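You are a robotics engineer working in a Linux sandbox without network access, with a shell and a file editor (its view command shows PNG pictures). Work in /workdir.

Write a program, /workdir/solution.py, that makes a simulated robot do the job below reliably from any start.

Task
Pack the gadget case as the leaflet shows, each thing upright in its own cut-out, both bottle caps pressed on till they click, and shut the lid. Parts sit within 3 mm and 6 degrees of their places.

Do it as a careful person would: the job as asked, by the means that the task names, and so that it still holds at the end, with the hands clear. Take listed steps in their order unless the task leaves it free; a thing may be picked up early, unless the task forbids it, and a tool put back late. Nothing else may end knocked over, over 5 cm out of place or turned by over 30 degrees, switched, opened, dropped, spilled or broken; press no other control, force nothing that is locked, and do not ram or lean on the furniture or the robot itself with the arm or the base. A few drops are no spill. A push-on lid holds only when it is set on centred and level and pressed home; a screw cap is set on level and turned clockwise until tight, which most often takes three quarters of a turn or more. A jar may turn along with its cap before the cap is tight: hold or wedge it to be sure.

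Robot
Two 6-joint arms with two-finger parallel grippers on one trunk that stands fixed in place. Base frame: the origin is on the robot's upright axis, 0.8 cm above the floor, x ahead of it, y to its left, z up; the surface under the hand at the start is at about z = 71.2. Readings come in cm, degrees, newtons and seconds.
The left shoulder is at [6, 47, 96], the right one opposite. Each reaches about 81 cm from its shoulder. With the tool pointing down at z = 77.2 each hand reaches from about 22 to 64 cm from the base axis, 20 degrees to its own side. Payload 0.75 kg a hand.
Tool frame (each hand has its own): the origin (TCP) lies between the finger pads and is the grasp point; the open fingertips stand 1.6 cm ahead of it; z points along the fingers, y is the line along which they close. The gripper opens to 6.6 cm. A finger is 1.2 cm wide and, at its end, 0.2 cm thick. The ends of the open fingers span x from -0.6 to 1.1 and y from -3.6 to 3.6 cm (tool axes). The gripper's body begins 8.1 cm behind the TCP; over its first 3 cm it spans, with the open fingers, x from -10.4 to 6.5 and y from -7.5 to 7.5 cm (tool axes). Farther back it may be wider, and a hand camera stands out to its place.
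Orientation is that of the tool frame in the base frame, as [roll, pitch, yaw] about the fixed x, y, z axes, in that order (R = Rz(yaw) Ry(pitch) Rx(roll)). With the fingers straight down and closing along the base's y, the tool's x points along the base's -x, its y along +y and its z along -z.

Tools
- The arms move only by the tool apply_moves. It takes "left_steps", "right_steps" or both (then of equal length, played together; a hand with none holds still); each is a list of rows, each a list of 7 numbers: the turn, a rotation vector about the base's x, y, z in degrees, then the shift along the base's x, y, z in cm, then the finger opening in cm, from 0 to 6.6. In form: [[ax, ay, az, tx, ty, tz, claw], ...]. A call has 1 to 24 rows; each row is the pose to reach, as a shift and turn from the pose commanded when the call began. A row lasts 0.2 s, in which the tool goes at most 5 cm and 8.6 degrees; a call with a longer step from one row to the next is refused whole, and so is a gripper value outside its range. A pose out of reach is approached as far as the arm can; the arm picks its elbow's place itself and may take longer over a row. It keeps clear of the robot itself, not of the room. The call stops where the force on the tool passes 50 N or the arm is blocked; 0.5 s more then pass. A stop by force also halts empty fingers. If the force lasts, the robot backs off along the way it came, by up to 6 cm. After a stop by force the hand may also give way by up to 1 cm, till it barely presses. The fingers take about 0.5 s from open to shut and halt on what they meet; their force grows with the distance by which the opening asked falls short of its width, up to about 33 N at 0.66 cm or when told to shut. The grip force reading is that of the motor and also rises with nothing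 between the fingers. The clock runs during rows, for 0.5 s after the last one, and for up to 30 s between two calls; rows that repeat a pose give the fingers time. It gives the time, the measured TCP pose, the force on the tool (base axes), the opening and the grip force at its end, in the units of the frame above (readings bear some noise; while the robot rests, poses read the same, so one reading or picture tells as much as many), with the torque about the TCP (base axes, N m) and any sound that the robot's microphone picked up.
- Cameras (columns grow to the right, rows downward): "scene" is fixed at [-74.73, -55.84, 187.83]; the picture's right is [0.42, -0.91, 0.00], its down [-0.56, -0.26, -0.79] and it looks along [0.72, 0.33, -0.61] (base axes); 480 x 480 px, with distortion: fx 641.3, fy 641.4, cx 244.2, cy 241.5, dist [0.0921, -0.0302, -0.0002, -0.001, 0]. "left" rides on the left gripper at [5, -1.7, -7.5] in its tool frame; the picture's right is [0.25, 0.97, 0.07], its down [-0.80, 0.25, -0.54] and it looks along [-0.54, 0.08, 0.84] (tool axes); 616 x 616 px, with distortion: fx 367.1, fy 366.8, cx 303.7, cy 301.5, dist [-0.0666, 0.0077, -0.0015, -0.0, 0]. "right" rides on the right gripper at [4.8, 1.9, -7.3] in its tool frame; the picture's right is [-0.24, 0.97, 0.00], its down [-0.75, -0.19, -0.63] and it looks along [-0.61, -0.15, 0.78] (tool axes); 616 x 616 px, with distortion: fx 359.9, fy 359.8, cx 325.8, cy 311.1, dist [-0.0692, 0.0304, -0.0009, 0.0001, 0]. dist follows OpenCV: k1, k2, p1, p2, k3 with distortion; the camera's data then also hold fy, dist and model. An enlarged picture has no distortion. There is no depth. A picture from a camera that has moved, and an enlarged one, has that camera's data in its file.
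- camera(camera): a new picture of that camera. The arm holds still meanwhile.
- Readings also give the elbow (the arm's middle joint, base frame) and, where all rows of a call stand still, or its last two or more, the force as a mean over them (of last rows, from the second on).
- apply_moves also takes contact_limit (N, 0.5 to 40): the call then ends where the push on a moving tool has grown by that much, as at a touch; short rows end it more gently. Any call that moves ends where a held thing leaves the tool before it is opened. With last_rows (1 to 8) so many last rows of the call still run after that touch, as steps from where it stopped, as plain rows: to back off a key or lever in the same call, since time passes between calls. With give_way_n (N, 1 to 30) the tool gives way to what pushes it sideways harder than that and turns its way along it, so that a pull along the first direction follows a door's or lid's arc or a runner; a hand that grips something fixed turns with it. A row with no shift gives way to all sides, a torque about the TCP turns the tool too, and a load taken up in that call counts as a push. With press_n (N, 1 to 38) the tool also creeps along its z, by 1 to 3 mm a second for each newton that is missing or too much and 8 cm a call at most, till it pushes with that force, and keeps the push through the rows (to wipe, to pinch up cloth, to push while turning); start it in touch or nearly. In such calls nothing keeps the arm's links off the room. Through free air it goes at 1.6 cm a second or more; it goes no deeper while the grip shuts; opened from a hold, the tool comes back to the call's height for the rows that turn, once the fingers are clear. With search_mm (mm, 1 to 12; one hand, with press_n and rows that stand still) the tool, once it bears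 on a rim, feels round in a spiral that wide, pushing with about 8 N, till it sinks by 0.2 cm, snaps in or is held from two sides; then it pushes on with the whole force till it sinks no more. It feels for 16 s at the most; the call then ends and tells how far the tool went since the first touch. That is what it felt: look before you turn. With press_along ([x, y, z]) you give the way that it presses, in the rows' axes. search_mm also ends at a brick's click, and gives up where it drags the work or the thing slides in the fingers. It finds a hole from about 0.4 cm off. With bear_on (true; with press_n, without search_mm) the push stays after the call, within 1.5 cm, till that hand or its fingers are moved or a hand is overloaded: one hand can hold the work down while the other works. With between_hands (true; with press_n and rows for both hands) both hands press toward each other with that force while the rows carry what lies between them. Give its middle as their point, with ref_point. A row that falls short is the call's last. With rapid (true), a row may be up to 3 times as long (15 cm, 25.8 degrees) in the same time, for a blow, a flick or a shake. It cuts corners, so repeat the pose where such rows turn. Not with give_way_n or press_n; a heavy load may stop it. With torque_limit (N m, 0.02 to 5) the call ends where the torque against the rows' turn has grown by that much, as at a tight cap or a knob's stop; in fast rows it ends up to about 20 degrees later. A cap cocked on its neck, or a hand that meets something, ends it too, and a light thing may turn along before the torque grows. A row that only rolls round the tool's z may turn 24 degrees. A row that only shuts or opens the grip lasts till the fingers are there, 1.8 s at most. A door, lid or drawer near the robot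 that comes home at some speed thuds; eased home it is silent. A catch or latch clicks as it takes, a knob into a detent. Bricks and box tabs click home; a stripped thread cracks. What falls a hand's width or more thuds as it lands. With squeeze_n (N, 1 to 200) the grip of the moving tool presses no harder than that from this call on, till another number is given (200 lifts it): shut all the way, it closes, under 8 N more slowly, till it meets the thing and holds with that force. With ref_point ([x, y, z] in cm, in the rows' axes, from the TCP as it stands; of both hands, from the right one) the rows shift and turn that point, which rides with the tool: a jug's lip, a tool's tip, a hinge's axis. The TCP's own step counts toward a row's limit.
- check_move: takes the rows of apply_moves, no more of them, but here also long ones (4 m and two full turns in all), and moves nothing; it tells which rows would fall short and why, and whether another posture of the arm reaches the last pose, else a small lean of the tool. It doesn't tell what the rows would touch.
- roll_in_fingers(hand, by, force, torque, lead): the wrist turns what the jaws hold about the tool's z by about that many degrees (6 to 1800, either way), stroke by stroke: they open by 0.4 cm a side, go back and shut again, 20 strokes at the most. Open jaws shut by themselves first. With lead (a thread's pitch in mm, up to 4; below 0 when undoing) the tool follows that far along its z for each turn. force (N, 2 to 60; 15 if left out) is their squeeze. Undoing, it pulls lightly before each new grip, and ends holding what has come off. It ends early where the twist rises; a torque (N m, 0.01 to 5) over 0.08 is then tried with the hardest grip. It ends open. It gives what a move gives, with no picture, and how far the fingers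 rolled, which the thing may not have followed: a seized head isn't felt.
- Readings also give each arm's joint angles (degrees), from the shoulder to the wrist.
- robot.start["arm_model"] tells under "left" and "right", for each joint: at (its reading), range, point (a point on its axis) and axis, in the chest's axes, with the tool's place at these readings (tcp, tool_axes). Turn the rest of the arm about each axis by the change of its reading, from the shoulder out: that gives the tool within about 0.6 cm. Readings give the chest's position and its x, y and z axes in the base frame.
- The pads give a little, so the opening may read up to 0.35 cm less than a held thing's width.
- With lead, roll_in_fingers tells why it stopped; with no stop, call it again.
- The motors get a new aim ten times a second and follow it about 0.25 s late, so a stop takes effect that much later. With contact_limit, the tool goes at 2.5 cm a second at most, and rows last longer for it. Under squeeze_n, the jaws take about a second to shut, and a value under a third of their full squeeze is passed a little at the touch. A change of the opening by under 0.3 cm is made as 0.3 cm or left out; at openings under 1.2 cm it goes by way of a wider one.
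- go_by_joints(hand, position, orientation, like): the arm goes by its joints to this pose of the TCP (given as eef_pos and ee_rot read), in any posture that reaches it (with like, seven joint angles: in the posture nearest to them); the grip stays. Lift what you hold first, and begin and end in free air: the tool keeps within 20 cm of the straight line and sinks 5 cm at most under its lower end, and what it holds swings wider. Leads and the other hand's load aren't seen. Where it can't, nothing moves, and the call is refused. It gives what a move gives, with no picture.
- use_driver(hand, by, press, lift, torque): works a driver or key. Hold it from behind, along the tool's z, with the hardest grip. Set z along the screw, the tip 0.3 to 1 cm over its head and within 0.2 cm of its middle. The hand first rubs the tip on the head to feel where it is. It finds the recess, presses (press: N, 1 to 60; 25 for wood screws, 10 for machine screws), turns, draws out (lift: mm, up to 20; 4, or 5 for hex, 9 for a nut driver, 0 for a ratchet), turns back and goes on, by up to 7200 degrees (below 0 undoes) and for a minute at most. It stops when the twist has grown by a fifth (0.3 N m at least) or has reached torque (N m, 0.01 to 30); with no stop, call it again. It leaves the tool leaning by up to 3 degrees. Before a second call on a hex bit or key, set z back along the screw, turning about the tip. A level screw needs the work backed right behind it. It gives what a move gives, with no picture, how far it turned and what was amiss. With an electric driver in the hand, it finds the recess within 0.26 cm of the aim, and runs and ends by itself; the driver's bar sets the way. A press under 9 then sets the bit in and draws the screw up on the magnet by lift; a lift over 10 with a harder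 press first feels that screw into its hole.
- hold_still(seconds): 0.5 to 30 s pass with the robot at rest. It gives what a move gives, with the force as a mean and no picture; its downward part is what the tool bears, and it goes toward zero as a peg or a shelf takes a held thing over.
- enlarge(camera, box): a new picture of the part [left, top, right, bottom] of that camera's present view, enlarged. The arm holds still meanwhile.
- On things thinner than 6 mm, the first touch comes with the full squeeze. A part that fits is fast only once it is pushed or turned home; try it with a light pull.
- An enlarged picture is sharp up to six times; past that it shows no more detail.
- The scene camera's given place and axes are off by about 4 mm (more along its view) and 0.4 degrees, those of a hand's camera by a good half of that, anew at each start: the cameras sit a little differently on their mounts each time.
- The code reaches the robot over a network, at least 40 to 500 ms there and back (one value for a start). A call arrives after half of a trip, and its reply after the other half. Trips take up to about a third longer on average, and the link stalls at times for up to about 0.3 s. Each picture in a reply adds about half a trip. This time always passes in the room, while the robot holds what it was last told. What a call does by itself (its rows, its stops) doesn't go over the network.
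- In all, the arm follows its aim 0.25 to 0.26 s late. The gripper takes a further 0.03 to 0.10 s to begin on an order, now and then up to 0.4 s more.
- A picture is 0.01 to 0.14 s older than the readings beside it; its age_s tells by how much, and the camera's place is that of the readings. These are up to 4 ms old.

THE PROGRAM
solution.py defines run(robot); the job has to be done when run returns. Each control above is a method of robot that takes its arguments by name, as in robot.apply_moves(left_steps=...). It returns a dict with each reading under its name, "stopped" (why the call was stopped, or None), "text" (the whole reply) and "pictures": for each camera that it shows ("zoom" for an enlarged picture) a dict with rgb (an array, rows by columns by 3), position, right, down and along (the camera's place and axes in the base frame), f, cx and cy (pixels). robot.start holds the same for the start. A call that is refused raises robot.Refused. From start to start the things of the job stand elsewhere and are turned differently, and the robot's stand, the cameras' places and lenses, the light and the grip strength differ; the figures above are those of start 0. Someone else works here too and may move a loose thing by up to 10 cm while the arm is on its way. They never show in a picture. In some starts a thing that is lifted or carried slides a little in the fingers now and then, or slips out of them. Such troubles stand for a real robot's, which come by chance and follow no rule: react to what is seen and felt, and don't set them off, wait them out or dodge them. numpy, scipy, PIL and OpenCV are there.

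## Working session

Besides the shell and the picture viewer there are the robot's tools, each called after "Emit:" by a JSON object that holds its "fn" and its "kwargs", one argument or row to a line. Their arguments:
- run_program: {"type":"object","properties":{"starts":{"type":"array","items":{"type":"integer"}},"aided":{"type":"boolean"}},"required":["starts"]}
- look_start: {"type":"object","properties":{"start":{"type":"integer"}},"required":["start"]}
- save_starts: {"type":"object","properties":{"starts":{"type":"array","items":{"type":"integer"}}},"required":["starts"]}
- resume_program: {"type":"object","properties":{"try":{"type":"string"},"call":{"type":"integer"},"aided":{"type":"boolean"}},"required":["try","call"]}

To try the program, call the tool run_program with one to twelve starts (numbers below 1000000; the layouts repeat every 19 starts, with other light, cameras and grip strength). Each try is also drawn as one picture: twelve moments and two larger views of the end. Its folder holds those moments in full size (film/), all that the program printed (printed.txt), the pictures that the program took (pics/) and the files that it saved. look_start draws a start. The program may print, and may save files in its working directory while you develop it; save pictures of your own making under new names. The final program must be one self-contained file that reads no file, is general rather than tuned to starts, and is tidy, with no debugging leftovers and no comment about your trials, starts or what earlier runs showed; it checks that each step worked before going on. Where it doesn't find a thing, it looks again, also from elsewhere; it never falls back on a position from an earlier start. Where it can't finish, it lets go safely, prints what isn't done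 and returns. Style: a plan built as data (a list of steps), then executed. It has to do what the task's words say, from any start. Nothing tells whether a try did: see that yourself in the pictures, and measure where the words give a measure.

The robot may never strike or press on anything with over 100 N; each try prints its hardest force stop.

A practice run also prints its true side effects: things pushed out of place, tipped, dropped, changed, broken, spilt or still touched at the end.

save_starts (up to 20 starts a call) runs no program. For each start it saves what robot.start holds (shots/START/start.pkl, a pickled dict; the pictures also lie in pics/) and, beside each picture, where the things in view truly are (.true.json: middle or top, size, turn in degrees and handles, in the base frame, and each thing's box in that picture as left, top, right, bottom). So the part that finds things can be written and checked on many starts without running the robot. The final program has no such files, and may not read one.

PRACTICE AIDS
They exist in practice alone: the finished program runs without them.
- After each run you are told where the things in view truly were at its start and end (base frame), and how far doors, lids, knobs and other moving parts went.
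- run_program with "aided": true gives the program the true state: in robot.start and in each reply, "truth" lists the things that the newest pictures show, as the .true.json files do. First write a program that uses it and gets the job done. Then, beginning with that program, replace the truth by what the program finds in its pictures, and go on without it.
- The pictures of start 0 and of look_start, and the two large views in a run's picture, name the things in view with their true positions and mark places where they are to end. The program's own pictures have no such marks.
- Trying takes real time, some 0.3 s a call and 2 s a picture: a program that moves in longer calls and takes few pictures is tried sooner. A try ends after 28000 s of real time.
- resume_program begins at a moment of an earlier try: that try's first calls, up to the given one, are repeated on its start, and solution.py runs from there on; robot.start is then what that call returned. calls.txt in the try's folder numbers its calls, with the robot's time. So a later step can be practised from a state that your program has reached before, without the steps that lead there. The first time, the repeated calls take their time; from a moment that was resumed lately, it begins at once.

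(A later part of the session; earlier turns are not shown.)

```bash
cd /workdir && cat src/c_vision.py src/e_space.py
```

```text
# ---------------------------------------------------------------- seeing

# pose: the fit. information, pull: the picture's own cost round that pose, d'Id - 2 pull'd.
# match: how much of the outline in view lies on edges. seen: how much outline is in view.
Fit = namedtuple("Fit", "pose covariance information pull match seen")
OPPONENT = np.float32([[1 / 3, 1 / 3, 1 / 3], [0.6, -0.6, 0], [0.35, 0.35, -0.7]])
DOTS = 30


@cache
def stamp_of(mark):
    """A picture of a mark, with DOTS pixels to the cm."""
    ink = cv2.putText(np.zeros((140, 460), np.uint8), mark.text, (20, 105), cv2.FONT_HERSHEY_DUPLEX, 4, 255, 13)
    if mark.text == ".":
        ink = cv2.circle(0 * ink, (70, 70), 60, 255, -1)
    x, y, width, height = cv2.boundingRect(ink)
    stamp = cv2.resize(np.float32(ink[y:y + height, x:x + width]) * mark.ink,
                       (round(mark.width * DOTS), round(mark.height * DOTS)), interpolation=cv2.INTER_AREA)
    return cv2.GaussianBlur(np.pad(stamp, 5), (0, 0), 1)


def lookup(image, pixels):
    grid = pixels.astype(np.float32).reshape(len(pixels), -1, 2)
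    values = cv2.remap(image, grid, None, cv2.INTER_LINEAR, borderMode=cv2.BORDER_REPLICATE)
    return values.reshape(pixels.shape[:-1] + image.shape[2:])


def told_pose(picture):
    """The camera's pose that came with a picture."""
    camera = pose(*picture["position"])
    camera[:3, :3] = Rotation.from_matrix(np.c_[picture["right"], picture["down"], picture["along"]]).as_matrix()
    return camera


class View:
    """A picture, freed of its distortion, with the camera's pose."""

    def __init__(self, picture, camera):
        self.camera, self.told = camera, told_pose(picture)
        self.lens = np.array([[picture["f"], 0, picture["cx"]],
                              [0, picture.get("fy", picture["f"]), picture["cy"]], [0, 0, 1.]])
        height, width = picture["rgb"].shape[:2]
        grid = cv2.initUndistortRectifyMap(self.lens, np.array(picture.get("dist", [0.] * 5)),
                                           None, self.lens, (width, height), cv2.CV_32FC1)
        self.rgb = cv2.remap(np.uint8(picture["rgb"]), *grid, cv2.INTER_CUBIC,
                             borderMode=cv2.BORDER_REPLICATE)
        self.tones = cv2.transform(np.float32(self.rgb), OPPONENT)
        self.open = np.pad(np.ones((height - 8, width - 8), np.float32), 4)
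        self.maps = {}
        self.arm = self.q = None

    @property
    def eye(self):
        return self.camera[:3, 3]

    def sway(self, frame):
        """The covariance that the arm's own errors give to a pose seen in this view."""
        return spread(frame, 0.06, 0.2, self.arm.true_frames(self.q)[5])

    def project(self, frame, points):
        rays = moved(inv(self.camera) @ frame, points)
        return rays[..., :2] / np.maximum(rays[..., 2:], 0.3) * np.diag(self.lens)[:2] + self.lens[:2, 2]

    def cover(self, frame, solids, margin):
        """Leaves out the part of the picture that these solids fill."""
        self.maps.clear()
        for solid in solids:
            hull = cv2.convexHull(self.project(frame, solid.points).astype(np.int32))
            cv2.fillConvexPoly(self.open, hull, 0)
            cv2.polylines(self.open, [hull], True, 0, 2 * margin)

    def strike(self, frame, edges):
        """Leaves out a narrow band along these edges."""
        self.maps.clear()
        for point, (x, y) in zip(edges.points, self.project(frame, edges.points)):
            cv2.circle(self.open, (round(x), round(y)), round(0.25 * self.pixels_per_cm(frame, point[None])), 0, -1)

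    def pixels_per_cm(self, frame, points):
        return self.lens[0, 0] / np.median(norm(moved(frame, points) - self.eye, axis=1))

    def normals(self, frame, edges):
        """Where the edges lie in the picture, and their outward normals there."""
        pixels = self.project(frame, edges.points)
        ahead = self.project(frame, edges.points + 0.01 * edges.directions) - pixels
        ahead /= norm(ahead, axis=1, keepdims=True) + 1e-9
        return pixels, np.c_[-ahead[:, 1], ahead[:, 0]]

    def evidence(self, step):
        """Shrunk maps of how likely an edge is: 16 ways of getting lighter, 8 of changing."""
        if step not in self.maps:
            tones, free = (cv2.resize(image, None, fx=1 / step, fy=1 / step,
                                      interpolation=cv2.INTER_AREA)
                           for image in (self.tones, self.open))
            gx, gy = (cv2.Scharr(tones, -1, k, 1 - k, scale=1 / 32) for k in (1, 0))
            xx, xy, yy = ((a * b) @ np.ones(3, np.float32) for a, b in ((gx, gx), (gx, gy), (gy, gy)))
            total = np.sqrt(xx + yy)
            ridge = np.maximum(total - 0.9 * cv2.GaussianBlur(total, (0, 0), 1.2), 0) ** 2
            free = np.float32(free > 0.99)
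            strength = free * ridge / (ridge + 1)
            maps = np.empty((24,) + free.shape, np.float32)
            for k in range(8):
                c, s = math.cos(k * math.pi / 8), math.sin(k * math.pi / 8)
                aligned = (c * c * xx + 2 * c * s * xy + s * s * yy) / (xx + yy + 1e-3)
                edge = strength * np.clip(4 * aligned - 2.85, 0, 1)
                lighter = c * gx[..., 0] + s * gy[..., 0] > 0
                maps[k] = cv2.GaussianBlur(edge * lighter, (0, 0), 1.1)
                maps[k + 16] = cv2.GaussianBlur(edge, (0, 0), 1.1)
                maps[k + 8] = maps[k + 16] - maps[k]
            self.maps[step] = np.int8((np.minimum(170 * maps, 100) - 20) * free)
        return self.maps[step]

    def scores(self, frame, edges, poses, tolerance):
        """How well edges that were made for the frame suit each of many poses near it."""
        if len(edges.points) < 5:
            return np.zeros(len(poses))
        wanted = tolerance * self.pixels_per_cm(frame, edges.points) / 1.4
        step = min((1, 1.5, 2, 3, 4, 6, 8, 12), key=lambda s: abs(math.log(s / wanted)))
        maps = self.evidence(step)
        normal = self.normals(frame, edges)[1]
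        way = np.round(np.arctan2(normal[:, 1], normal[:, 0]) * 8 / math.pi).astype(np.int32)
        layer = np.where(edges.side == 0, 16 + way % 8, (way + 8 * (edges.side < 0)) % 16)
        shrink = np.array([[1, 0, 0.5], [0, 1, 0.5], [0, 0, step]])
        cameras = np.float32(shrink @ self.lens @ inv(self.camera)[:3] @ poses)
        points = np.float32(np.c_[edges.points, np.ones(len(layer))].T)
        u, v, w = (cameras[:, k] @ points for k in range(3))
        w = 1 / np.maximum(w, 0.1)
        height, width = maps.shape[1:]
        row, column = (np.int32(np.clip(a * w, 0, n - 1)) for a, n in ((v, height), (u, width)))
        values = maps.take((np.int32(layer) * height + row) * width + column)
        return values @ np.float32(edges.weight / edges.weight.sum() / 100)

    def coloured(self, body):
        """A mask of what may be the body by its hue, be it paler or deeper."""
        if body.colour is None:
            return self.open
        own, hues = (t[..., 1:] / (t[..., :1] + 15) for t in (OPPONENT @ body.colour, self.tones))
        depth = np.clip(hues @ own / (own @ own), 0.35, 1.7)
        return self.open * (norm(hues - depth[..., None] * own, axis=2) < 0.13)

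    def area(self, body, frame):
        """A mask of what shows of the body at this pose."""
        outline = cv2.convexHull(np.int32(self.project(body.sized(frame), body.points)))
        return cv2.fillConvexPoly(np.zeros_like(self.open), outline, 1) * self.open > 0

    def hue_share(self, body, frame):
        inside = self.coloured(body)[self.area(body, frame)]
        return inside.sum() / (len(inside) + 1)

    def patchiness(self, body, frame):
        """How much of a plain body's area at this pose is unlike the rest of it."""
        inside = self.tones[self.area(body, frame)]
        return (norm(inside - np.median(inside, 0), axis=1) > 40).mean() if len(inside) else 0.

    def legible(self, thing, frame):
        """How clearly, from 0 to 1, the mark shows where it would be at this pose; NaN if hidden."""
        mark, frame = thing.mark, thing.sized(frame)
        place = pose(mark.x, 0, thing.size[2]) if mark.z is None else FACES[5]
        eye = moved(inv(frame), self.eye)
        if mark.z:
            front = math.degrees(math.atan2(eye[1], eye[0])) if thing.is_round else 180
            place = pose(z=mark.z, yaw=front) @ pose(thing.size[0] / 2, pitch=90)
        counts = (round(length * DOTS) + 18 for length in (mark.height, mark.width))
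        x, y = np.meshgrid(*(((n - 1) / 2 - np.arange(n)) / DOTS for n in counts), indexing="ij")
        pixels, eye = self.project(frame @ place, np.dstack([x, y, 0 * x])), moved(inv(place), eye)
        if lookup(self.open, pixels).mean() < 0.7 or eye[2] < 0.2 * norm(eye):
            return math.nan
        tones = lookup(self.tones, pixels)
        if mark.text == LABEL_EDGE:
            (below, _, _), (light, _, yellow) = (np.median(half, (0, 1)) + 1 for half in np.array_split(tones, 2))
            return max(0., 1 - below / light + 2 * min(0, 0.15 + yellow / light))
        patch, stamp = (image - cv2.GaussianBlur(image, (0, 0), 3) for image in (tones[..., 0], stamp_of(mark)))
        return max(0., cv2.matchTemplate(patch, stamp, cv2.TM_CCOEFF_NORMED).max()) ** 2

    def vote(self, thing, frame):
        """How much the thing's mark speaks for this pose, or against it."""
        return np.nan_to_num(self.legible(thing, frame) - (0.05 if thing.is_round else 0.12)) if thing.mark else 0.

    def offsets(self, pixels, normal, side, grain, reach):
        """The way along each normal to the likeliest edge, and how clear that edge is."""
        steps = np.arange(-reach - 1.5, reach + 1.6, 0.5)
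        across = pixels[:, None] + grain * steps[:, None] * normal[:, None]
        lengthwise = grain * np.c_[normal[:, 1], -normal[:, 0]][:, None]
        tones = cv2.GaussianBlur(self.tones, (0, 0), 0.65 * grain)
        profiles = [lookup(tones, across + k * lengthwise) for k in (-2.4, -1.2, 0, 1.2, 2.4)]
        slope = 2 * np.gradient(np.mean(profiles, 0), axis=1)
        change, askew = norm(slope, axis=2), norm(profiles[0] - profiles[-1], axis=2) / 2
        peak = ((change > np.roll(change, 1, 1)) & (change >= np.roll(change, -1, 1))
                & (abs(steps) <= reach) & (slope[..., 0] * side[:, None] >= 0))
        appeal = peak * change ** 0.7 * np.exp(-1.4 * (steps / reach) ** 2)
        best = appeal.argmax(1).clip(1, len(steps) - 2)
        a, b, c = (change[np.arange(len(best)), best + k] for k in (-1, 0, 1))
        between = np.clip(0.25 * (a - c) / np.minimum(a - 2 * b + c, -1e-6), -0.25, 0.25)
        clear = peak.any(1) * b ** 3 / (b ** 3 + 16 + askew[np.arange(len(best)), best] ** 3)
        return grain * (steps[best] + between), clear

    def fit(self, body, guess, covariance, others=()):
        """The pose near the guess at which the body's outline lies on the picture's edges."""
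        frame = hunt([self], body, guess, covariance, others)
        prior = inv(covariance + 1e-12 * np.eye(6))
        for reach in (4, 2.5):
            edges = body.edges(frame, self.eye, others)
            if len(edges.points):
                shown = lookup(self.open, self.project(frame, edges.points)) > 0.99
                edges = Edges(*(column[shown] for column in edges))
            seen = edges.weight.sum() * body.spacing
            if seen < 1.5:
                return Fit(guess, covariance, np.zeros((6, 6)), np.zeros(6), 0., 0.)
            grain = max(1., 0.045 * self.pixels_per_cm(frame, edges.points))
            for _ in range(3):
                pixels, normal = self.normals(frame, edges)
                offset, clear = self.offsets(pixels, normal, edges.side, grain, reach)
                rate = np.array([((self.project(frame @ nudge, edges.points) - pixels) * normal).sum(1)
                                 for nudge in twist(1e-4 * np.eye(6))]) / 1e-4
                trust = edges.weight * clear / (1 + (2 * offset / (grain * reach)) ** 2) ** 2
                trust /= (0.7 * grain) ** 2 * (1 + trust.sum() / 60)
                information, pull = rate * trust @ rate.T, rate * trust @ offset
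                change = np.linalg.solve(information + prior, pull - prior @ untwist(inv(guess) @ frame))
                frame = frame @ twist(change)
        hits = clear * np.exp(-0.5 * ((offset - change @ rate) / grain) ** 2)
        return Fit(frame, inv(information + prior), information, pull - information @ change,
                   np.average(hits, weights=edges.weight), seen)


def hunt(views, body, frame, covariance, others):
    """A rough pose: the best of random ones, drawn ever closer together."""
    random = np.random.default_rng(0)
    root = np.linalg.cholesky(covariance + 1e-12 * np.eye(6))
    outlines = {view: body.edges(frame, view.eye, others) for view in views}
    points = np.concatenate([edges.points for edges in outlines.values()])
    if len(points) < 5:
        return frame
    draws = random.normal(size=(3000, 6)) * 1.2
    tolerance = min(0.6, 0.5 * np.std([moved(t, points) - points for t in twist(draws[:20] @ root.T)]) + 0.05)
    for _ in range(3 + int(tolerance / 0.09)):
        poses = frame @ twist(draws @ root.T)
        score = sum(view.scores(frame, edges, poses, tolerance) for view, edges in outlines.items())
        best = draws[np.argsort(0.003 * (draws ** 2).sum(1) - score)[:40]]
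        jitter = random.multivariate_normal(np.zeros(6), 0.5 * np.cov(best.T), 500)
        draws = np.r_[best, best[random.integers(0, 20, 500)] + jitter]
        tolerance = max(0.75 * tolerance, min(tolerance, 0.12))
    return frame @ twist(root @ best[0])


def sweep(views, body, turns, centre, reach, grid, count, relief=None):
    """The best few poses of a body, out of these turns at every place round the centre.

    The body stands as high as the centre, or rests on the relief."""
    tiles = math.ceil(reach / (16 * grid))
    side = 2 * reach / tiles
    cells = np.array(list(product(np.arange(grid - side, side, 2 * grid) / 2, repeat=2)))
    may_show, found = {view: cv2.dilate(view.coloured(body), np.ones((7, 7))) for view in views}, []
    for corner, turn in product(product((np.arange(tiles) + 0.5) * side - reach, repeat=2), turns):
        places = centre + np.pad(cells + corner, ((0, 0), (0, 1))) + turn[:3, 3]
        if relief:
            places[:, 2] = relief.resting_heights(turn, places)
        middle = pose(*turn[:3, 2] * body.size[2] / 2)
        hues = sum(lookup(mask, view.project(middle, places)) for view, mask in may_show.items())
        places = places[hues > 0.5 * len(views)]
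        if len(places):
            poses = np.tile(turn, (len(places), 1, 1))
            poses[:, :3, 3] = places
            frame = poses.mean(0)
            score = sum(view.scores(frame, body.edges(frame, view.eye), poses, grid) for view in views)
            found.append((score.max(), poses[score.argmax()]))
    best = []
    for score, frame in sorted(found, key=lambda entry: -entry[0]):
        if score > 0.05 and len(best) < count and all(norm((frame - other)[:3, 3]) > 4 * grid for other in best):
            best.append(frame)
    return best


def locate(views, body, guess, covariance, others):
    """The pose near the guess that suits several views best, and each view's own fit there."""
    frame, prior = hunt(views, body, guess, covariance, others), inv(covariance)
    frame = hunt(views, body, frame, 0.25 * covariance, others)
    for _ in range(2):
        normal, slope, fits = prior, -prior @ untwist(inv(guess) @ frame), []
        for view in views:
            fit = view.fit(body, frame, view.sway(frame) + 0.01 * covariance, others)
            soften = inv(np.eye(6) + fit.information @ view.sway(frame))
            normal = normal + soften @ fit.information
            slope = slope + soften @ (fit.pull + fit.information @ untwist(inv(frame) @ fit.pose))
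            fits.append((view, fit))
        frame = frame @ twist(np.linalg.solve(normal, slope))
    return frame, fits
# ---------------------------------------------------------------- keeping clear

TALLEST = 7.5
ROOM, TIGHT = 1.6, 0.2
# How far ahead and how high the shelf on the robot's trunk reaches.
SHELF = (16, 84.5)


def skin(body, frame):
    """Balls of no size on a body's outline, for clearance tests."""
    rings = [along(ring(body.size, body.size[0] * body.is_round, z), 0.8)[0]
             for z in np.linspace(0, body.solids[0].points[:, 2].max(), 3)]
    return np.pad(moved(body.sized(frame), np.concatenate(rings)), ((0, 0), (0, 1)))


class Obstacles:
    """The bodies where they are now, over a level floor."""

    def __init__(self, bodies, floor):
        self.floor = floor
        pieces = [(body.pose, body.scale, solid) for body in bodies for solid in body.solids]
        corners = [moved(frame, scale * solid.points) for frame, scale, solid in pieces]
        self.low, self.high = (np.reshape([f(c, 0) for c in corners], (-1, 3)) for f in (np.min, np.max))
        self.certainty = np.array([solid.certainty for _, _, solid in pieces])
        self.facets = np.reshape([frame[:3, :3] @ FACETS for frame, _, _ in pieces], (-1,) + FACETS.shape)
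        self.support = np.reshape([(c @ f).max(0) for c, f in zip(corners, self.facets)],
                                  (-1, FACETS.shape[1]))

    def clearance(self, frames, balls):
        """The gap, up to ROOM, round a forearm and the balls that ride on its tool."""
        centres = np.r_[moved(frames[6], balls[:, :3]), np.linspace(*frames[2:4, :3, 3], 7)]
        radii = np.r_[balls[:, 3], [4.] * 7]
        reach = (radii + ROOM)[:, None, None]
        i, j = np.nonzero(((centres[:, None] + reach > self.low)
                           & (centres[:, None] - reach < self.high)).all(2))
        gaps = ((centres[i, None] @ self.facets[j])[:, 0] - self.support[j]).max(1) - radii[i]
        gaps = np.maximum(gaps, TIGHT + self.certainty[j] * (gaps - TIGHT))
        over = np.minimum(centres[:, 2] - self.floor, (centres[:, ::2] - SHELF).max(1))
        return min(gaps.min(initial=ROOM), (over - radii).min())


def swept(balls, tool):
    """The balls of a hand on its way from above down to just over this pose."""
    near, nearer = ((inv(tool) @ backed(tool, way))[:3, 3] for way in (2.5, 0.5))
    return np.concatenate([balls + (*near, 0), balls + (*nearer, 0)]
                          + [balls[balls[:, 3] > 0] + (*(near + rise * tool[2, :3]), 0)
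                             for rise in np.arange(1.5, 8, 1.5)])


def widened(image, radius):
    return cv2.dilate(image, cv2.getStructuringElement(cv2.MORPH_ELLIPSE, (2 * round(radius) + 1,) * 2))


class Relief:
    """What a thing would come down on: maps in the case's unscaled frame.

    They give the height, the gap to be left over it, and whether it is firm and level."""

    CELL, HALF = 0.2, 75

    def __init__(self, scene, thing, sunk=0.):
        self.frame, self.sunk = scene.case.sized(scene.case.pose), sunk
        low, high = (f(thing.solids[0].points, 0) * thing.scale for f in (np.min, np.max))
        self.rind = min(0.7, (high - low).min() / 2)
        self.core = np.array(list(product(*(np.linspace(a, b, 2 + int(b - a))
                                            for a, b in zip(low + self.rind, high - self.rind)))))
        back, firm = inv(self.frame), scene.trays + scene.case.family()
        maps = np.zeros((round(2 * self.HALF / self.CELL),) * 2 + (3,), np.float32)

        def paint(points, *values):
            corners = np.int32((points[:, :2] + self.HALF) / self.CELL + 0.5)
            cv2.fillConvexPoly(maps, cv2.convexHull(corners), values)

        maps[..., 1] = 2
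        for body in scene.trays + sorted(scene.bodies(thing), key=lambda body: body.pose[2, 3]):
            frame, is_firm = back @ body.sized(body.pose), int(body in firm)
            for solid in body.solids:
                points = moved(frame, solid.points)
                paint(points, points[:, 2].max(), 1 - is_firm, 0)
                paint(points[solid.points[:, 2] > solid.points[:, 2].max() - 0.01],
                      points[:, 2].max(), 1 - is_firm, is_firm)
            for cut_out in body.cut_outs if is_firm else ():
                mouth = moved(frame, cut_out.rings[2])
                paint(mouth, mouth[0, 2] - 0.8, 0, 0)
        self.height, self.gap, self.is_firm = cv2.split(maps)
        self.ground = widened(self.height, 0.4 / self.CELL)

    def cells(self, points):
        x, y = np.moveaxis(np.int32((points[..., :2] + self.HALF) / self.CELL + 0.5), -1, 0)
        return y * len(self.height) + x

    def resting_heights(self, turn, places):
        """How high in the room the thing rests at each place when it has this turn."""
        back, points = inv(self.frame), self.core @ turn[:3, :3].T
        round_about = self.cells(points @ back[:3, :3].T) - self.cells(np.zeros(2))
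        under = self.ground.take(self.cells(moved(back, places))[:, None] + round_about, mode="clip")
        return self.frame[2, 3] + self.rind - self.sunk + (Body.scale * under - points[:, 2]).max(1)


def route(arm, goal, obstacles, balls):
    """Joint readings to pass on a clear way to the goal: the shortest of some random detours.

    A load is kept over the bed."""
    lever = np.array([1, 0.9, 0.6, 0.3, 0.3, 0.2])
    nearest = min(36, arm.pose[0, 3] - 2, arm.true_frames(goal)[6, 0, 3] - 2) if arm.load else 17

    def clearance(q):
        frames = arm.true_frames(q)
        return min(obstacles.clearance(frames, balls), frames[6, 0, 3] - nearest)

    ends = [(q, clearance(q)) for q in (arm.q, goal)]

    def is_clear(way):
        points = np.concatenate([np.linspace(a, b, 2 + int(norm((b - a) * lever) / 1.5))
                                 for a, b in zip(way, way[1:])])
        return all(clearance(q) > min(ROOM, *(gap + 0.1 * norm((q - end) * lever)
                                              for end, gap in ends)) - 0.4
                   for q in random.permutation(points))

    random = np.random.default_rng(0)
    ways = [np.array([arm.q, goal])]
    for size in np.linspace(2, 22, 400):
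        shares = np.sort(random.uniform(-0.15, 1.15, random.integers(1, 3))).clip(0, 1)
        detour = random.normal((0, -1, 0.5, 0, 0, 0), (0.3, 0.6, 0.7, 0.3, 0.7, 1.5), (len(shares), 6))
        stops = arm.q + np.outer(shares, goal - arm.q) + size * detour
        ways.append(np.array([arm.q, *stops.clip(JOINT_RANGE[0] + 3, JOINT_RANGE[1] - 3), goal]))
    for way in sorted(ways, key=lambda w: norm(np.diff(w, axis=0) * lever, axis=1).sum() + 4 * len(w)):
        if is_clear(way):
            return way[1:]
    raise Trouble(f"the {arm.name} arm has no clear way")
```

```bash
cd /workdir && cat src/d_arm.py
```

```text
# ---------------------------------------------------------------- the arms

UPPER_ARM, ELBOW_BEND, FOREARM, HAND = 30.585, 11.227, 30., 19.974
JOINT_RANGE = np.array([(-170, -100, 21, -170, 5, -172), (170, 68.5, 170, 170, 122, 172)])
FINGERS_DOWN = pose(pitch=180)
WIDE_OPEN = 6.6
# The ball (x, y, z, radius) that fills the bracket on the back of the hand.
BRACKET = (-8, 0, -12.7, 3.6)
# How far readings are apt to be off. Joints: offsets, give per N m, play (degrees);
# then twists of the shoulder's stand and of the camera's mount.
ERROR_SIZES = np.r_[0.6, 1, 1, 2, 2, 2, 0, 0.2, 0.3, 1.5, 1.5, 2, 0, 0, 0, 0.4, 0.4, 0.4,
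                    0.4, 0.4, 0.4, 0.005, 0.005, 0, 0.08, 0.08, 0.08, 0.004, 0.004, 0.004]


class Linkage:
    """An arm's geometry, both as it is read and as it truly stands."""

    def __init__(self, side, mount):
        self.side, self.mount = side, mount
        self.shoulder = pose(6, 47 * side, 96)
        self.errors = np.zeros(len(ERROR_SIZES))

    def frames(self, q):
        """The frames at the six joints, then the tool's."""
        waist = self.shoulder @ pose(yaw=-self.side * q[0])
        upper = waist @ pose(pitch=q[1] + ELBOW_BEND)
        elbow = upper @ pose(z=UPPER_ARM, pitch=q[2] - ELBOW_BEND)
        roll = elbow @ pose(z=FOREARM, yaw=-self.side * q[3])
        wrist = roll @ pose(pitch=q[4])
        hand = wrist @ pose(yaw=-self.side * q[5])
        return np.array([waist, upper, elbow, roll, wrist, hand, hand @ pose(z=HAND)])

    def screws(self, frames):
        """The twist of a turn by one radian, a column for each joint."""
        axes = frames[range(6), :3, [2, 1, 1, 2, 1, 2]]
        axes[[0, 3, 5]] *= -self.side
        return np.c_[np.cross(frames[:6, :3, 3], axes), axes].T

    def gravity(self, q):
        """The torque of the arm's weight on each joint, in N m."""
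        frames = self.frames(q)
        at = frames[:, :3, 3]
        centres = np.array([(at[1] + 2 * at[2]) / 3, (at[2] + at[3]) / 2,
                            moved(frames[6], np.array([-1.5, 0, -11]))])
        masses = (np.arange(6) <= np.c_[[1, 2, 5]]) * np.c_[[0.8, 0.75, 0.85]]
        screws = self.screws(frames)
        rise = screws[2] + centres[:, 1:2] * screws[3] - centres[:, :1] * screws[4]
        return -0.0981 * (masses * rise).sum(0)

    def angles(self, tool):
        """The joint angles for a pose of the tool (or for many), stretched out if it is too far."""
        x, y, z = np.moveaxis((tool - self.shoulder)[..., :3, 3] - HAND * tool[..., :3, 2], -1, 0)
        span = np.clip(np.sqrt(x * x + y * y + z * z), 5, UPPER_ARM + FOREARM - 1e-3)
        waist, dip = np.arctan2(y, x), np.arctan2(np.hypot(x, y), z)
        up, down = (np.arccos((a * a + span * span - b * b) / (2 * a * span))
                    for a, b in ((UPPER_ARM, FOREARM), (FOREARM, UPPER_ARM)))
        (cw, sw), (cd, sd) = ((np.cos(a), np.sin(a)) for a in (waist, dip + down))
        x, y, z = np.moveaxis(tool[..., :3, :3], (-2, -1), (0, 1))
        x, y = cw * x + sw * y, cw * y - sw * x
        x, z = cd * x - sd * z, sd * x + cd * z
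        q = [-self.side * waist, dip - up, up + down, -self.side * np.arctan2(y[2], x[2]),
             np.arccos(np.clip(z[2], -1, 1)), -self.side * np.arctan2(z[1], -z[0])]
        return np.degrees(np.stack(q, -1)) + (0, -ELBOW_BEND, ELBOW_BEND, 0, 0, 0)

    def bending(self, q):
        """How the joints' errors add to their readings."""
        torque = self.gravity(q)
        return np.c_[np.eye(6), np.diag(torque), np.diag(np.tanh(torque * (1, 1, 1, 20, 20, 100)))]

    def stand(self):
        return self.shoulder @ twist(self.errors[18:24]) @ inv(self.shoulder)

    def true_frames(self, q):
        return self.stand() @ self.frames(q + self.bending(q) @ self.errors[:18])

    def camera(self, q):
        return self.true_frames(q)[6] @ self.mount @ twist(self.errors[24:])

    def camera_rates(self, q):
        """The camera's twist for each of the errors."""
        return np.c_[self.screws(self.true_frames(q)) @ np.radians(self.bending(q)),
                     adjoint(self.shoulder), adjoint(self.camera(q))]

    def solve_roughly(self, tools):
        return self.angles(inv(self.stand()) @ tools) - self.errors[:6]

    def solve(self, tool):
        """The readings at which the tool truly has this pose."""
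        q = self.solve_roughly(tool)
        return q - self.bending(q)[:, 6:] @ self.errors[6:18]


def leeway(q):
    """The least angle by which a joint stays within its range."""
    return np.minimum(q - JOINT_RANGE[0], JOINT_RANGE[1] - q).min(-1)


def eased(count):
    """Shares of a way that starts and ends gently."""
    share = np.arange(1, count + 1) / count
    return share * share * (3 - 2 * share)


class Arm(Linkage):
    """Drives an arm, making up for the sag and the friction of its joints."""

    GIVE = np.array([0.3, 0.154, 0.16, 0.9, 0.7, 0])
    PUSH_SHARE = np.array([1, 1.55, 1.55, 0.8, 0.8, 1])
    FRICTION = np.array([0.27, 0.2, 0.4, 0.12, 0.08, 0.28])
    LOAD_FRICTION = np.array([0, 0.068, 0, 0, 0, 0])

    def __init__(self, robot, name):
        super().__init__(1 if name == "left" else -1, None)
        self.robot, self.name = robot, name
        self.claw, self.push, self.heard_click = WIDE_OPEN, 0., False
        self.load = self.hold = self.aim = self.partner = None
        self.read(robot.start)
        self.mount = inv(self.reading) @ told_pose(robot.start["pictures"][name])

    @property
    def pose(self):
        return self.true_frames(self.q)[6]

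    def read(self, reply):
        self.reading = pose(*reply[self.name + "_eef_pos"], *reply[self.name + "_ee_rot"][::-1])
        self.q = self.angles(self.reading)
        self.opening, self.force = reply[self.name + "_grip_width"], reply[self.name + "_wrist_force"]
        self.heard_click |= any(sound in str(reply.get("heard")) for sound in ("click", "snap"))

    def take_aim(self, rise):
        """Gives the motors a known aim a little above the tool, for rows count from their aim."""
        aim = raised(self.reading, rise)
        self.aim, self.push = np.clip(self.angles(aim), *JOINT_RANGE), 0.
        aim = self.frames(self.aim)[6]
        self.read(self.robot.go_by_joints(
            hand=self.name, position=aim[:3, 3].tolist(), like=np.insert(self.aim, 2, 0).tolist(),
            orientation=Rotation.from_matrix(aim[:3, :3]).as_euler("xyz", degrees=True).tolist()))

    def send(self, aims, **options):
        """Plays one row for each aim of the joints."""
        before, rows = self.frames(self.aim)[6], []
        for aim in aims:
            tool = self.frames(aim)[6]
            turn = np.degrees(untwist(tool @ inv(before))[3:])
            rows.append(np.r_[turn, (tool - before)[:3, 3], self.claw].round(5).tolist())
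        reply = self.robot.apply_moves(**{self.name + "_steps": rows}, **options)
        self.read(reply)
        self.aim = aims[-1]
        fault = reply["stopped"] or "out of reach" in reply["text"] and "a pose was out of reach"
        if self.load and (self.opening < 0.25 or "left the tool" in str(fault)):
            lost, self.load, self.claw = self.load, None, min(WIDE_OPEN, self.opening + 0.5)
            row = norm(np.subtract(aims, self.q), axis=1).argmin()
            lost.put(self.true_frames(aims[max(0, row - 3)])[6] @ lost.local)
            lost.put(None)
            lost.has_fallen = lost.was_dropped = True
            fault = f"the {lost.name} slipped out of the fingers"
        if fault:
            self.read(self.robot.apply_moves(**{self.name + "_steps": [[0] * 6 + [self.claw]] * 3}))
            self.take_aim(1.5)
            self.partner.take_aim(0.5)
            raise Trouble(fault)

    def torques(self, q, push):
        """What the joints bear while the fingertips push down with so many newtons."""
        frames, force = self.frames(q), np.array([0, 0, push])
        wrench = np.r_[force, np.cross(moved(frames[6], Fingers.TIP), force)]
        return self.gravity(q) + self.PUSH_SHARE * (wrench @ self.screws(frames)) / 100

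    def follow(self, path, push=0.):
        """Goes through these readings and ends with this push."""
        lead, aims = self.aim - self.q + self.GIVE * self.torques(self.q, self.push), [self.aim]
        pushes = np.linspace(self.push, push, len(path) + 1)[1:]
        if push < self.push:
            pushes = np.maximum(push, self.push - 7 * np.arange(1, len(path) + 1))
        for last, q, self.push in zip((self.q, *path), path, pushes):
            torque = self.torques(q, self.push)
            band = self.FRICTION + self.LOAD_FRICTION * abs(torque)
            lead = np.clip(lead + 12 * (q - last), -band, band)
            aim = q - self.GIVE * torque + lead
            step = untwist(inv(self.frames(aims[-1])[6]) @ self.frames(aim)[6])
            aims.extend(np.linspace(aims[-1], aim, 2 + int(max(norm(step[:3]) / 4.6, norm(step[3:]) / 0.14)))[1:])
        for part in np.array_split(aims[1:] + aims[-1:], math.ceil(len(aims) / 24)):
            self.send(part)

    def bear_down(self, push):
        """Pushes down where the fingertips rest, and lets the push lean a little to all sides."""
        self.follow([self.q] * 2, push)
        turn = np.linspace(0, 3 * math.pi, 16)
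        sway = 0.025 * push * np.sqrt(np.sin(turn / 3)) * np.exp(1j * turn)
        self.send([self.aim + (0, 0, 0, at.real, at.imag, 0) for at in sway])

    def pass_freely(self, path):
        """Goes through these readings, or back again if something is in the way."""
        start, was_free = self.q, not self.push
        self.follow(path)
        if was_free and norm((self.pose - self.true_frames(path[-1])[6])[:3, 3]) > 1.2:
            self.follow(np.r_[path[::-1], [start]])
            raise Trouble(f"something is in the way of the {self.name} hand")

    def swing(self, goal):
        """Turns the joints evenly to these readings."""
        start = self.q
        tools = [self.frames(q)[6] for q in np.linspace(start, goal, 11)]
        steps = np.array([untwist(inv(a) @ b) for a, b in zip(tools, tools[1:])])
        rows = 15 * max(norm(steps[:, :3], axis=1).max() / 3.3, norm(steps[:, 3:], axis=1).max() / 0.115)
        legs = 1 + int(rows / 20)
        for end in np.linspace(start, goal, legs + 1)[1:]:
            self.pass_freely(self.q + np.outer(eased(3 + int(rows / legs)), end - self.q))

    def glide(self, *goals, speed=8., push=0.):
        """Takes the tool straight to one pose after the other, at so many cm a second."""
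        tools = []
        for start, goal in zip((self.pose, *goals), goals):
            way = untwist(inv(start) @ goal)
            rows = 3 + int(max(5 * norm(way[:3]) / speed, 16 * norm(way[3:])))
            tools.extend(start @ twist(np.outer(eased(rows), way)))
        if push:
            self.follow(self.path(tools), push)
        else:
            self.pass_freely(self.path(tools))

    def path(self, tools):
        """The readings for these poses of the tool."""
        path = np.array([self.solve(tool) for tool in tools])
        if leeway(path[-1]) < -1:
            raise Trouble(f"the {self.name} arm does not reach")
        return path

    def open(self, opening):
        self.claw = float(min(opening, WIDE_OPEN))
        self.send([self.aim] * 4)

    def shut(self, squeeze):
        self.claw = 0.
        self.send([self.aim] * 4, squeeze_n=squeeze)

    def release(self, frame, holder=None):
        """Lets go of the load, which then stands at this pose."""
        thing, self.load = self.load, None
        thing.put(frame, holder)
        self.open(self.opening + (2 if thing.is_soft else 0.8))

    def view_of(self, picture, camera):
        """A view without the part that the fingers fill."""
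        view = View(picture, camera)
        view.cover(self.camera(self.q) @ inv(self.mount), Fingers(self.opening).solids, int(picture["f"] / 70))
        view.arm, view.q = self, self.q
        return view

    def look(self):
        return self.view_of(self.robot.camera(camera=self.name)["pictures"][self.name], self.camera(self.q))

    def zoom(self, view, points):
        """An enlarged view of the part of the present one that shows these points."""
        middle, radius = cv2.minEnclosingCircle(np.float32(view.project(np.eye(4), points)))
        half = min(radius + 25, len(view.rgb) / 2)
        middle = np.clip(middle, half, len(view.rgb) - half)
        box = np.r_[middle - half, middle + half].astype(int).tolist()
        picture = self.robot.enlarge(camera=self.name, box=box)["pictures"]["zoom"]
        return self.view_of(picture, view.camera @ inv(view.told) @ told_pose(picture))

    def balls(self, opening):
        """Centres and radii of balls that fill the hand, in the tool's frame."""
        balls = [(*self.mount[:3, 3], 1.8), BRACKET, (-5, 0, -13.5, 3.1),
                 (0, 0, -12.5, 3.8), (0, 0, -16, 3.8), (0, 0, -20, 4.5)]
        balls += [(x, y, -9.6, 1.8) for x in (-1.2, 0.8) for y in np.linspace(-6.4, 6.4, 9)]
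        for solid in Fingers(opening).solids:
            sections = solid.points.reshape(-1, 4, 3)[:, [0, 1, 3, 2]]
            sections = np.concatenate([sections, (sections + np.roll(sections, 1, 1))[:, ::2] / 2], 1)
            for a, b in zip(sections, sections[1:]):
                count = 12 if len(sections) == 2 else 3
                balls += [(*point, 0) for point in np.linspace(a, b, count).reshape(-1, 3)]
        return np.array(balls)

    def bulk(self):
        """The balls of the hand as it is now, and those of its load or of its next opening."""
        more = skin(self.load, self.load.local) if self.load else self.balls(self.claw)
        return np.unique(np.r_[self.balls(self.opening), more], axis=0)

    def lowest(self, tool):
        balls = self.bulk()
        return (moved(tool, balls[:, :3])[:, 2] - balls[:, 3]).min()


class Calibration:
    """The arms' errors, the things' scale and the bed's height that suit all sightings best.

    An anchor is a place (x, y, yaw) where a body stood still while it was sighted."""

    def __init__(self, arms):
        self.arms = arms
        self.sizes = np.r_[0.03, 1.5, ERROR_SIZES, ERROR_SIZES]
        self.expected = np.r_[0.96, 72, 0 * ERROR_SIZES, 0 * ERROR_SIZES]
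        self.values = self.expected.copy()
        self.sightings = []
        Body.scale = self.values[0]

    @property
    def bed(self):
        return self.values[1]

    def new_anchor(self, frame):
        place = np.r_[frame[:2, 3], heading(frame)]
        self.sizes = np.r_[self.sizes, 5, 5, 20]
        self.expected, self.values = np.r_[self.expected, place], np.r_[self.values, place]
        return len(self.values) - 3

    def anchored(self, anchor, height=0.):
        x, y, yaw = self.values[anchor:anchor + 3]
        return pose(x, y, self.bed + height, yaw)

    def share(self, arm):
        first = 2 + self.arms.index(arm) * len(ERROR_SIZES)
        return slice(first, first + len(ERROR_SIZES))

    def add(self, view, body, fit, anchor, height=0.):
        """Takes in the fit of a level body that stands so high over the bed."""
        arm, q = view.arm, view.q
        ray = (inv(fit.pose) @ view.camera)[:3, 3]
        error = 0.08 / body.size.max()
        jitter = (spread(fit.pose, 0.03, 0.1, arm.true_frames(q)[5])
                  + spread(fit.pose, 0.02, math.degrees(error)))
        jitter[:3, :3] += error ** 2 * np.outer(ray, ray)
        soften = inv(np.eye(6) + fit.information @ jitter)
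        self.sightings.append((arm, q, inv(view.camera) @ fit.pose, Body.scale, anchor, height,
                               soften @ fit.information, soften @ fit.pull))

    def improve(self):
        normal = np.eye(len(self.values))
        slope = (self.expected - self.values) / np.maximum(self.sizes, 1e-9)
        for arm, q, sighted, scale, anchor, height, information, pull in self.sightings:
            place = self.anchored(anchor, height)
            foreseen = inv(arm.camera(q)) @ place
            foreseen[:3, 3] *= scale / Body.scale
            miss = untwist(inv(sighted) @ foreseen)
            rates = np.zeros((6, len(self.values)))
            rates[:3, 0] = inv(foreseen)[:3, 3] / Body.scale
            rates[2, 1], rates[5, anchor + 2] = 1, math.radians(1)
            rates[:2, anchor:anchor + 2] = place[:2, :2].T
            rates[:, self.share(arm)] = -adjoint(inv(place)) @ arm.camera_rates(q)
            rates *= self.sizes
            trust = (1 + miss @ information @ miss / 20) ** -0.5
            normal += trust * rates.T @ information @ rates
            slope += trust * rates.T @ (pull - information @ miss)
        self.values = self.values + self.sizes * np.linalg.solve(normal, slope)
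        Body.scale = self.values[0]
        for arm in self.arms:
            arm.errors = self.values[self.share(arm)]
```

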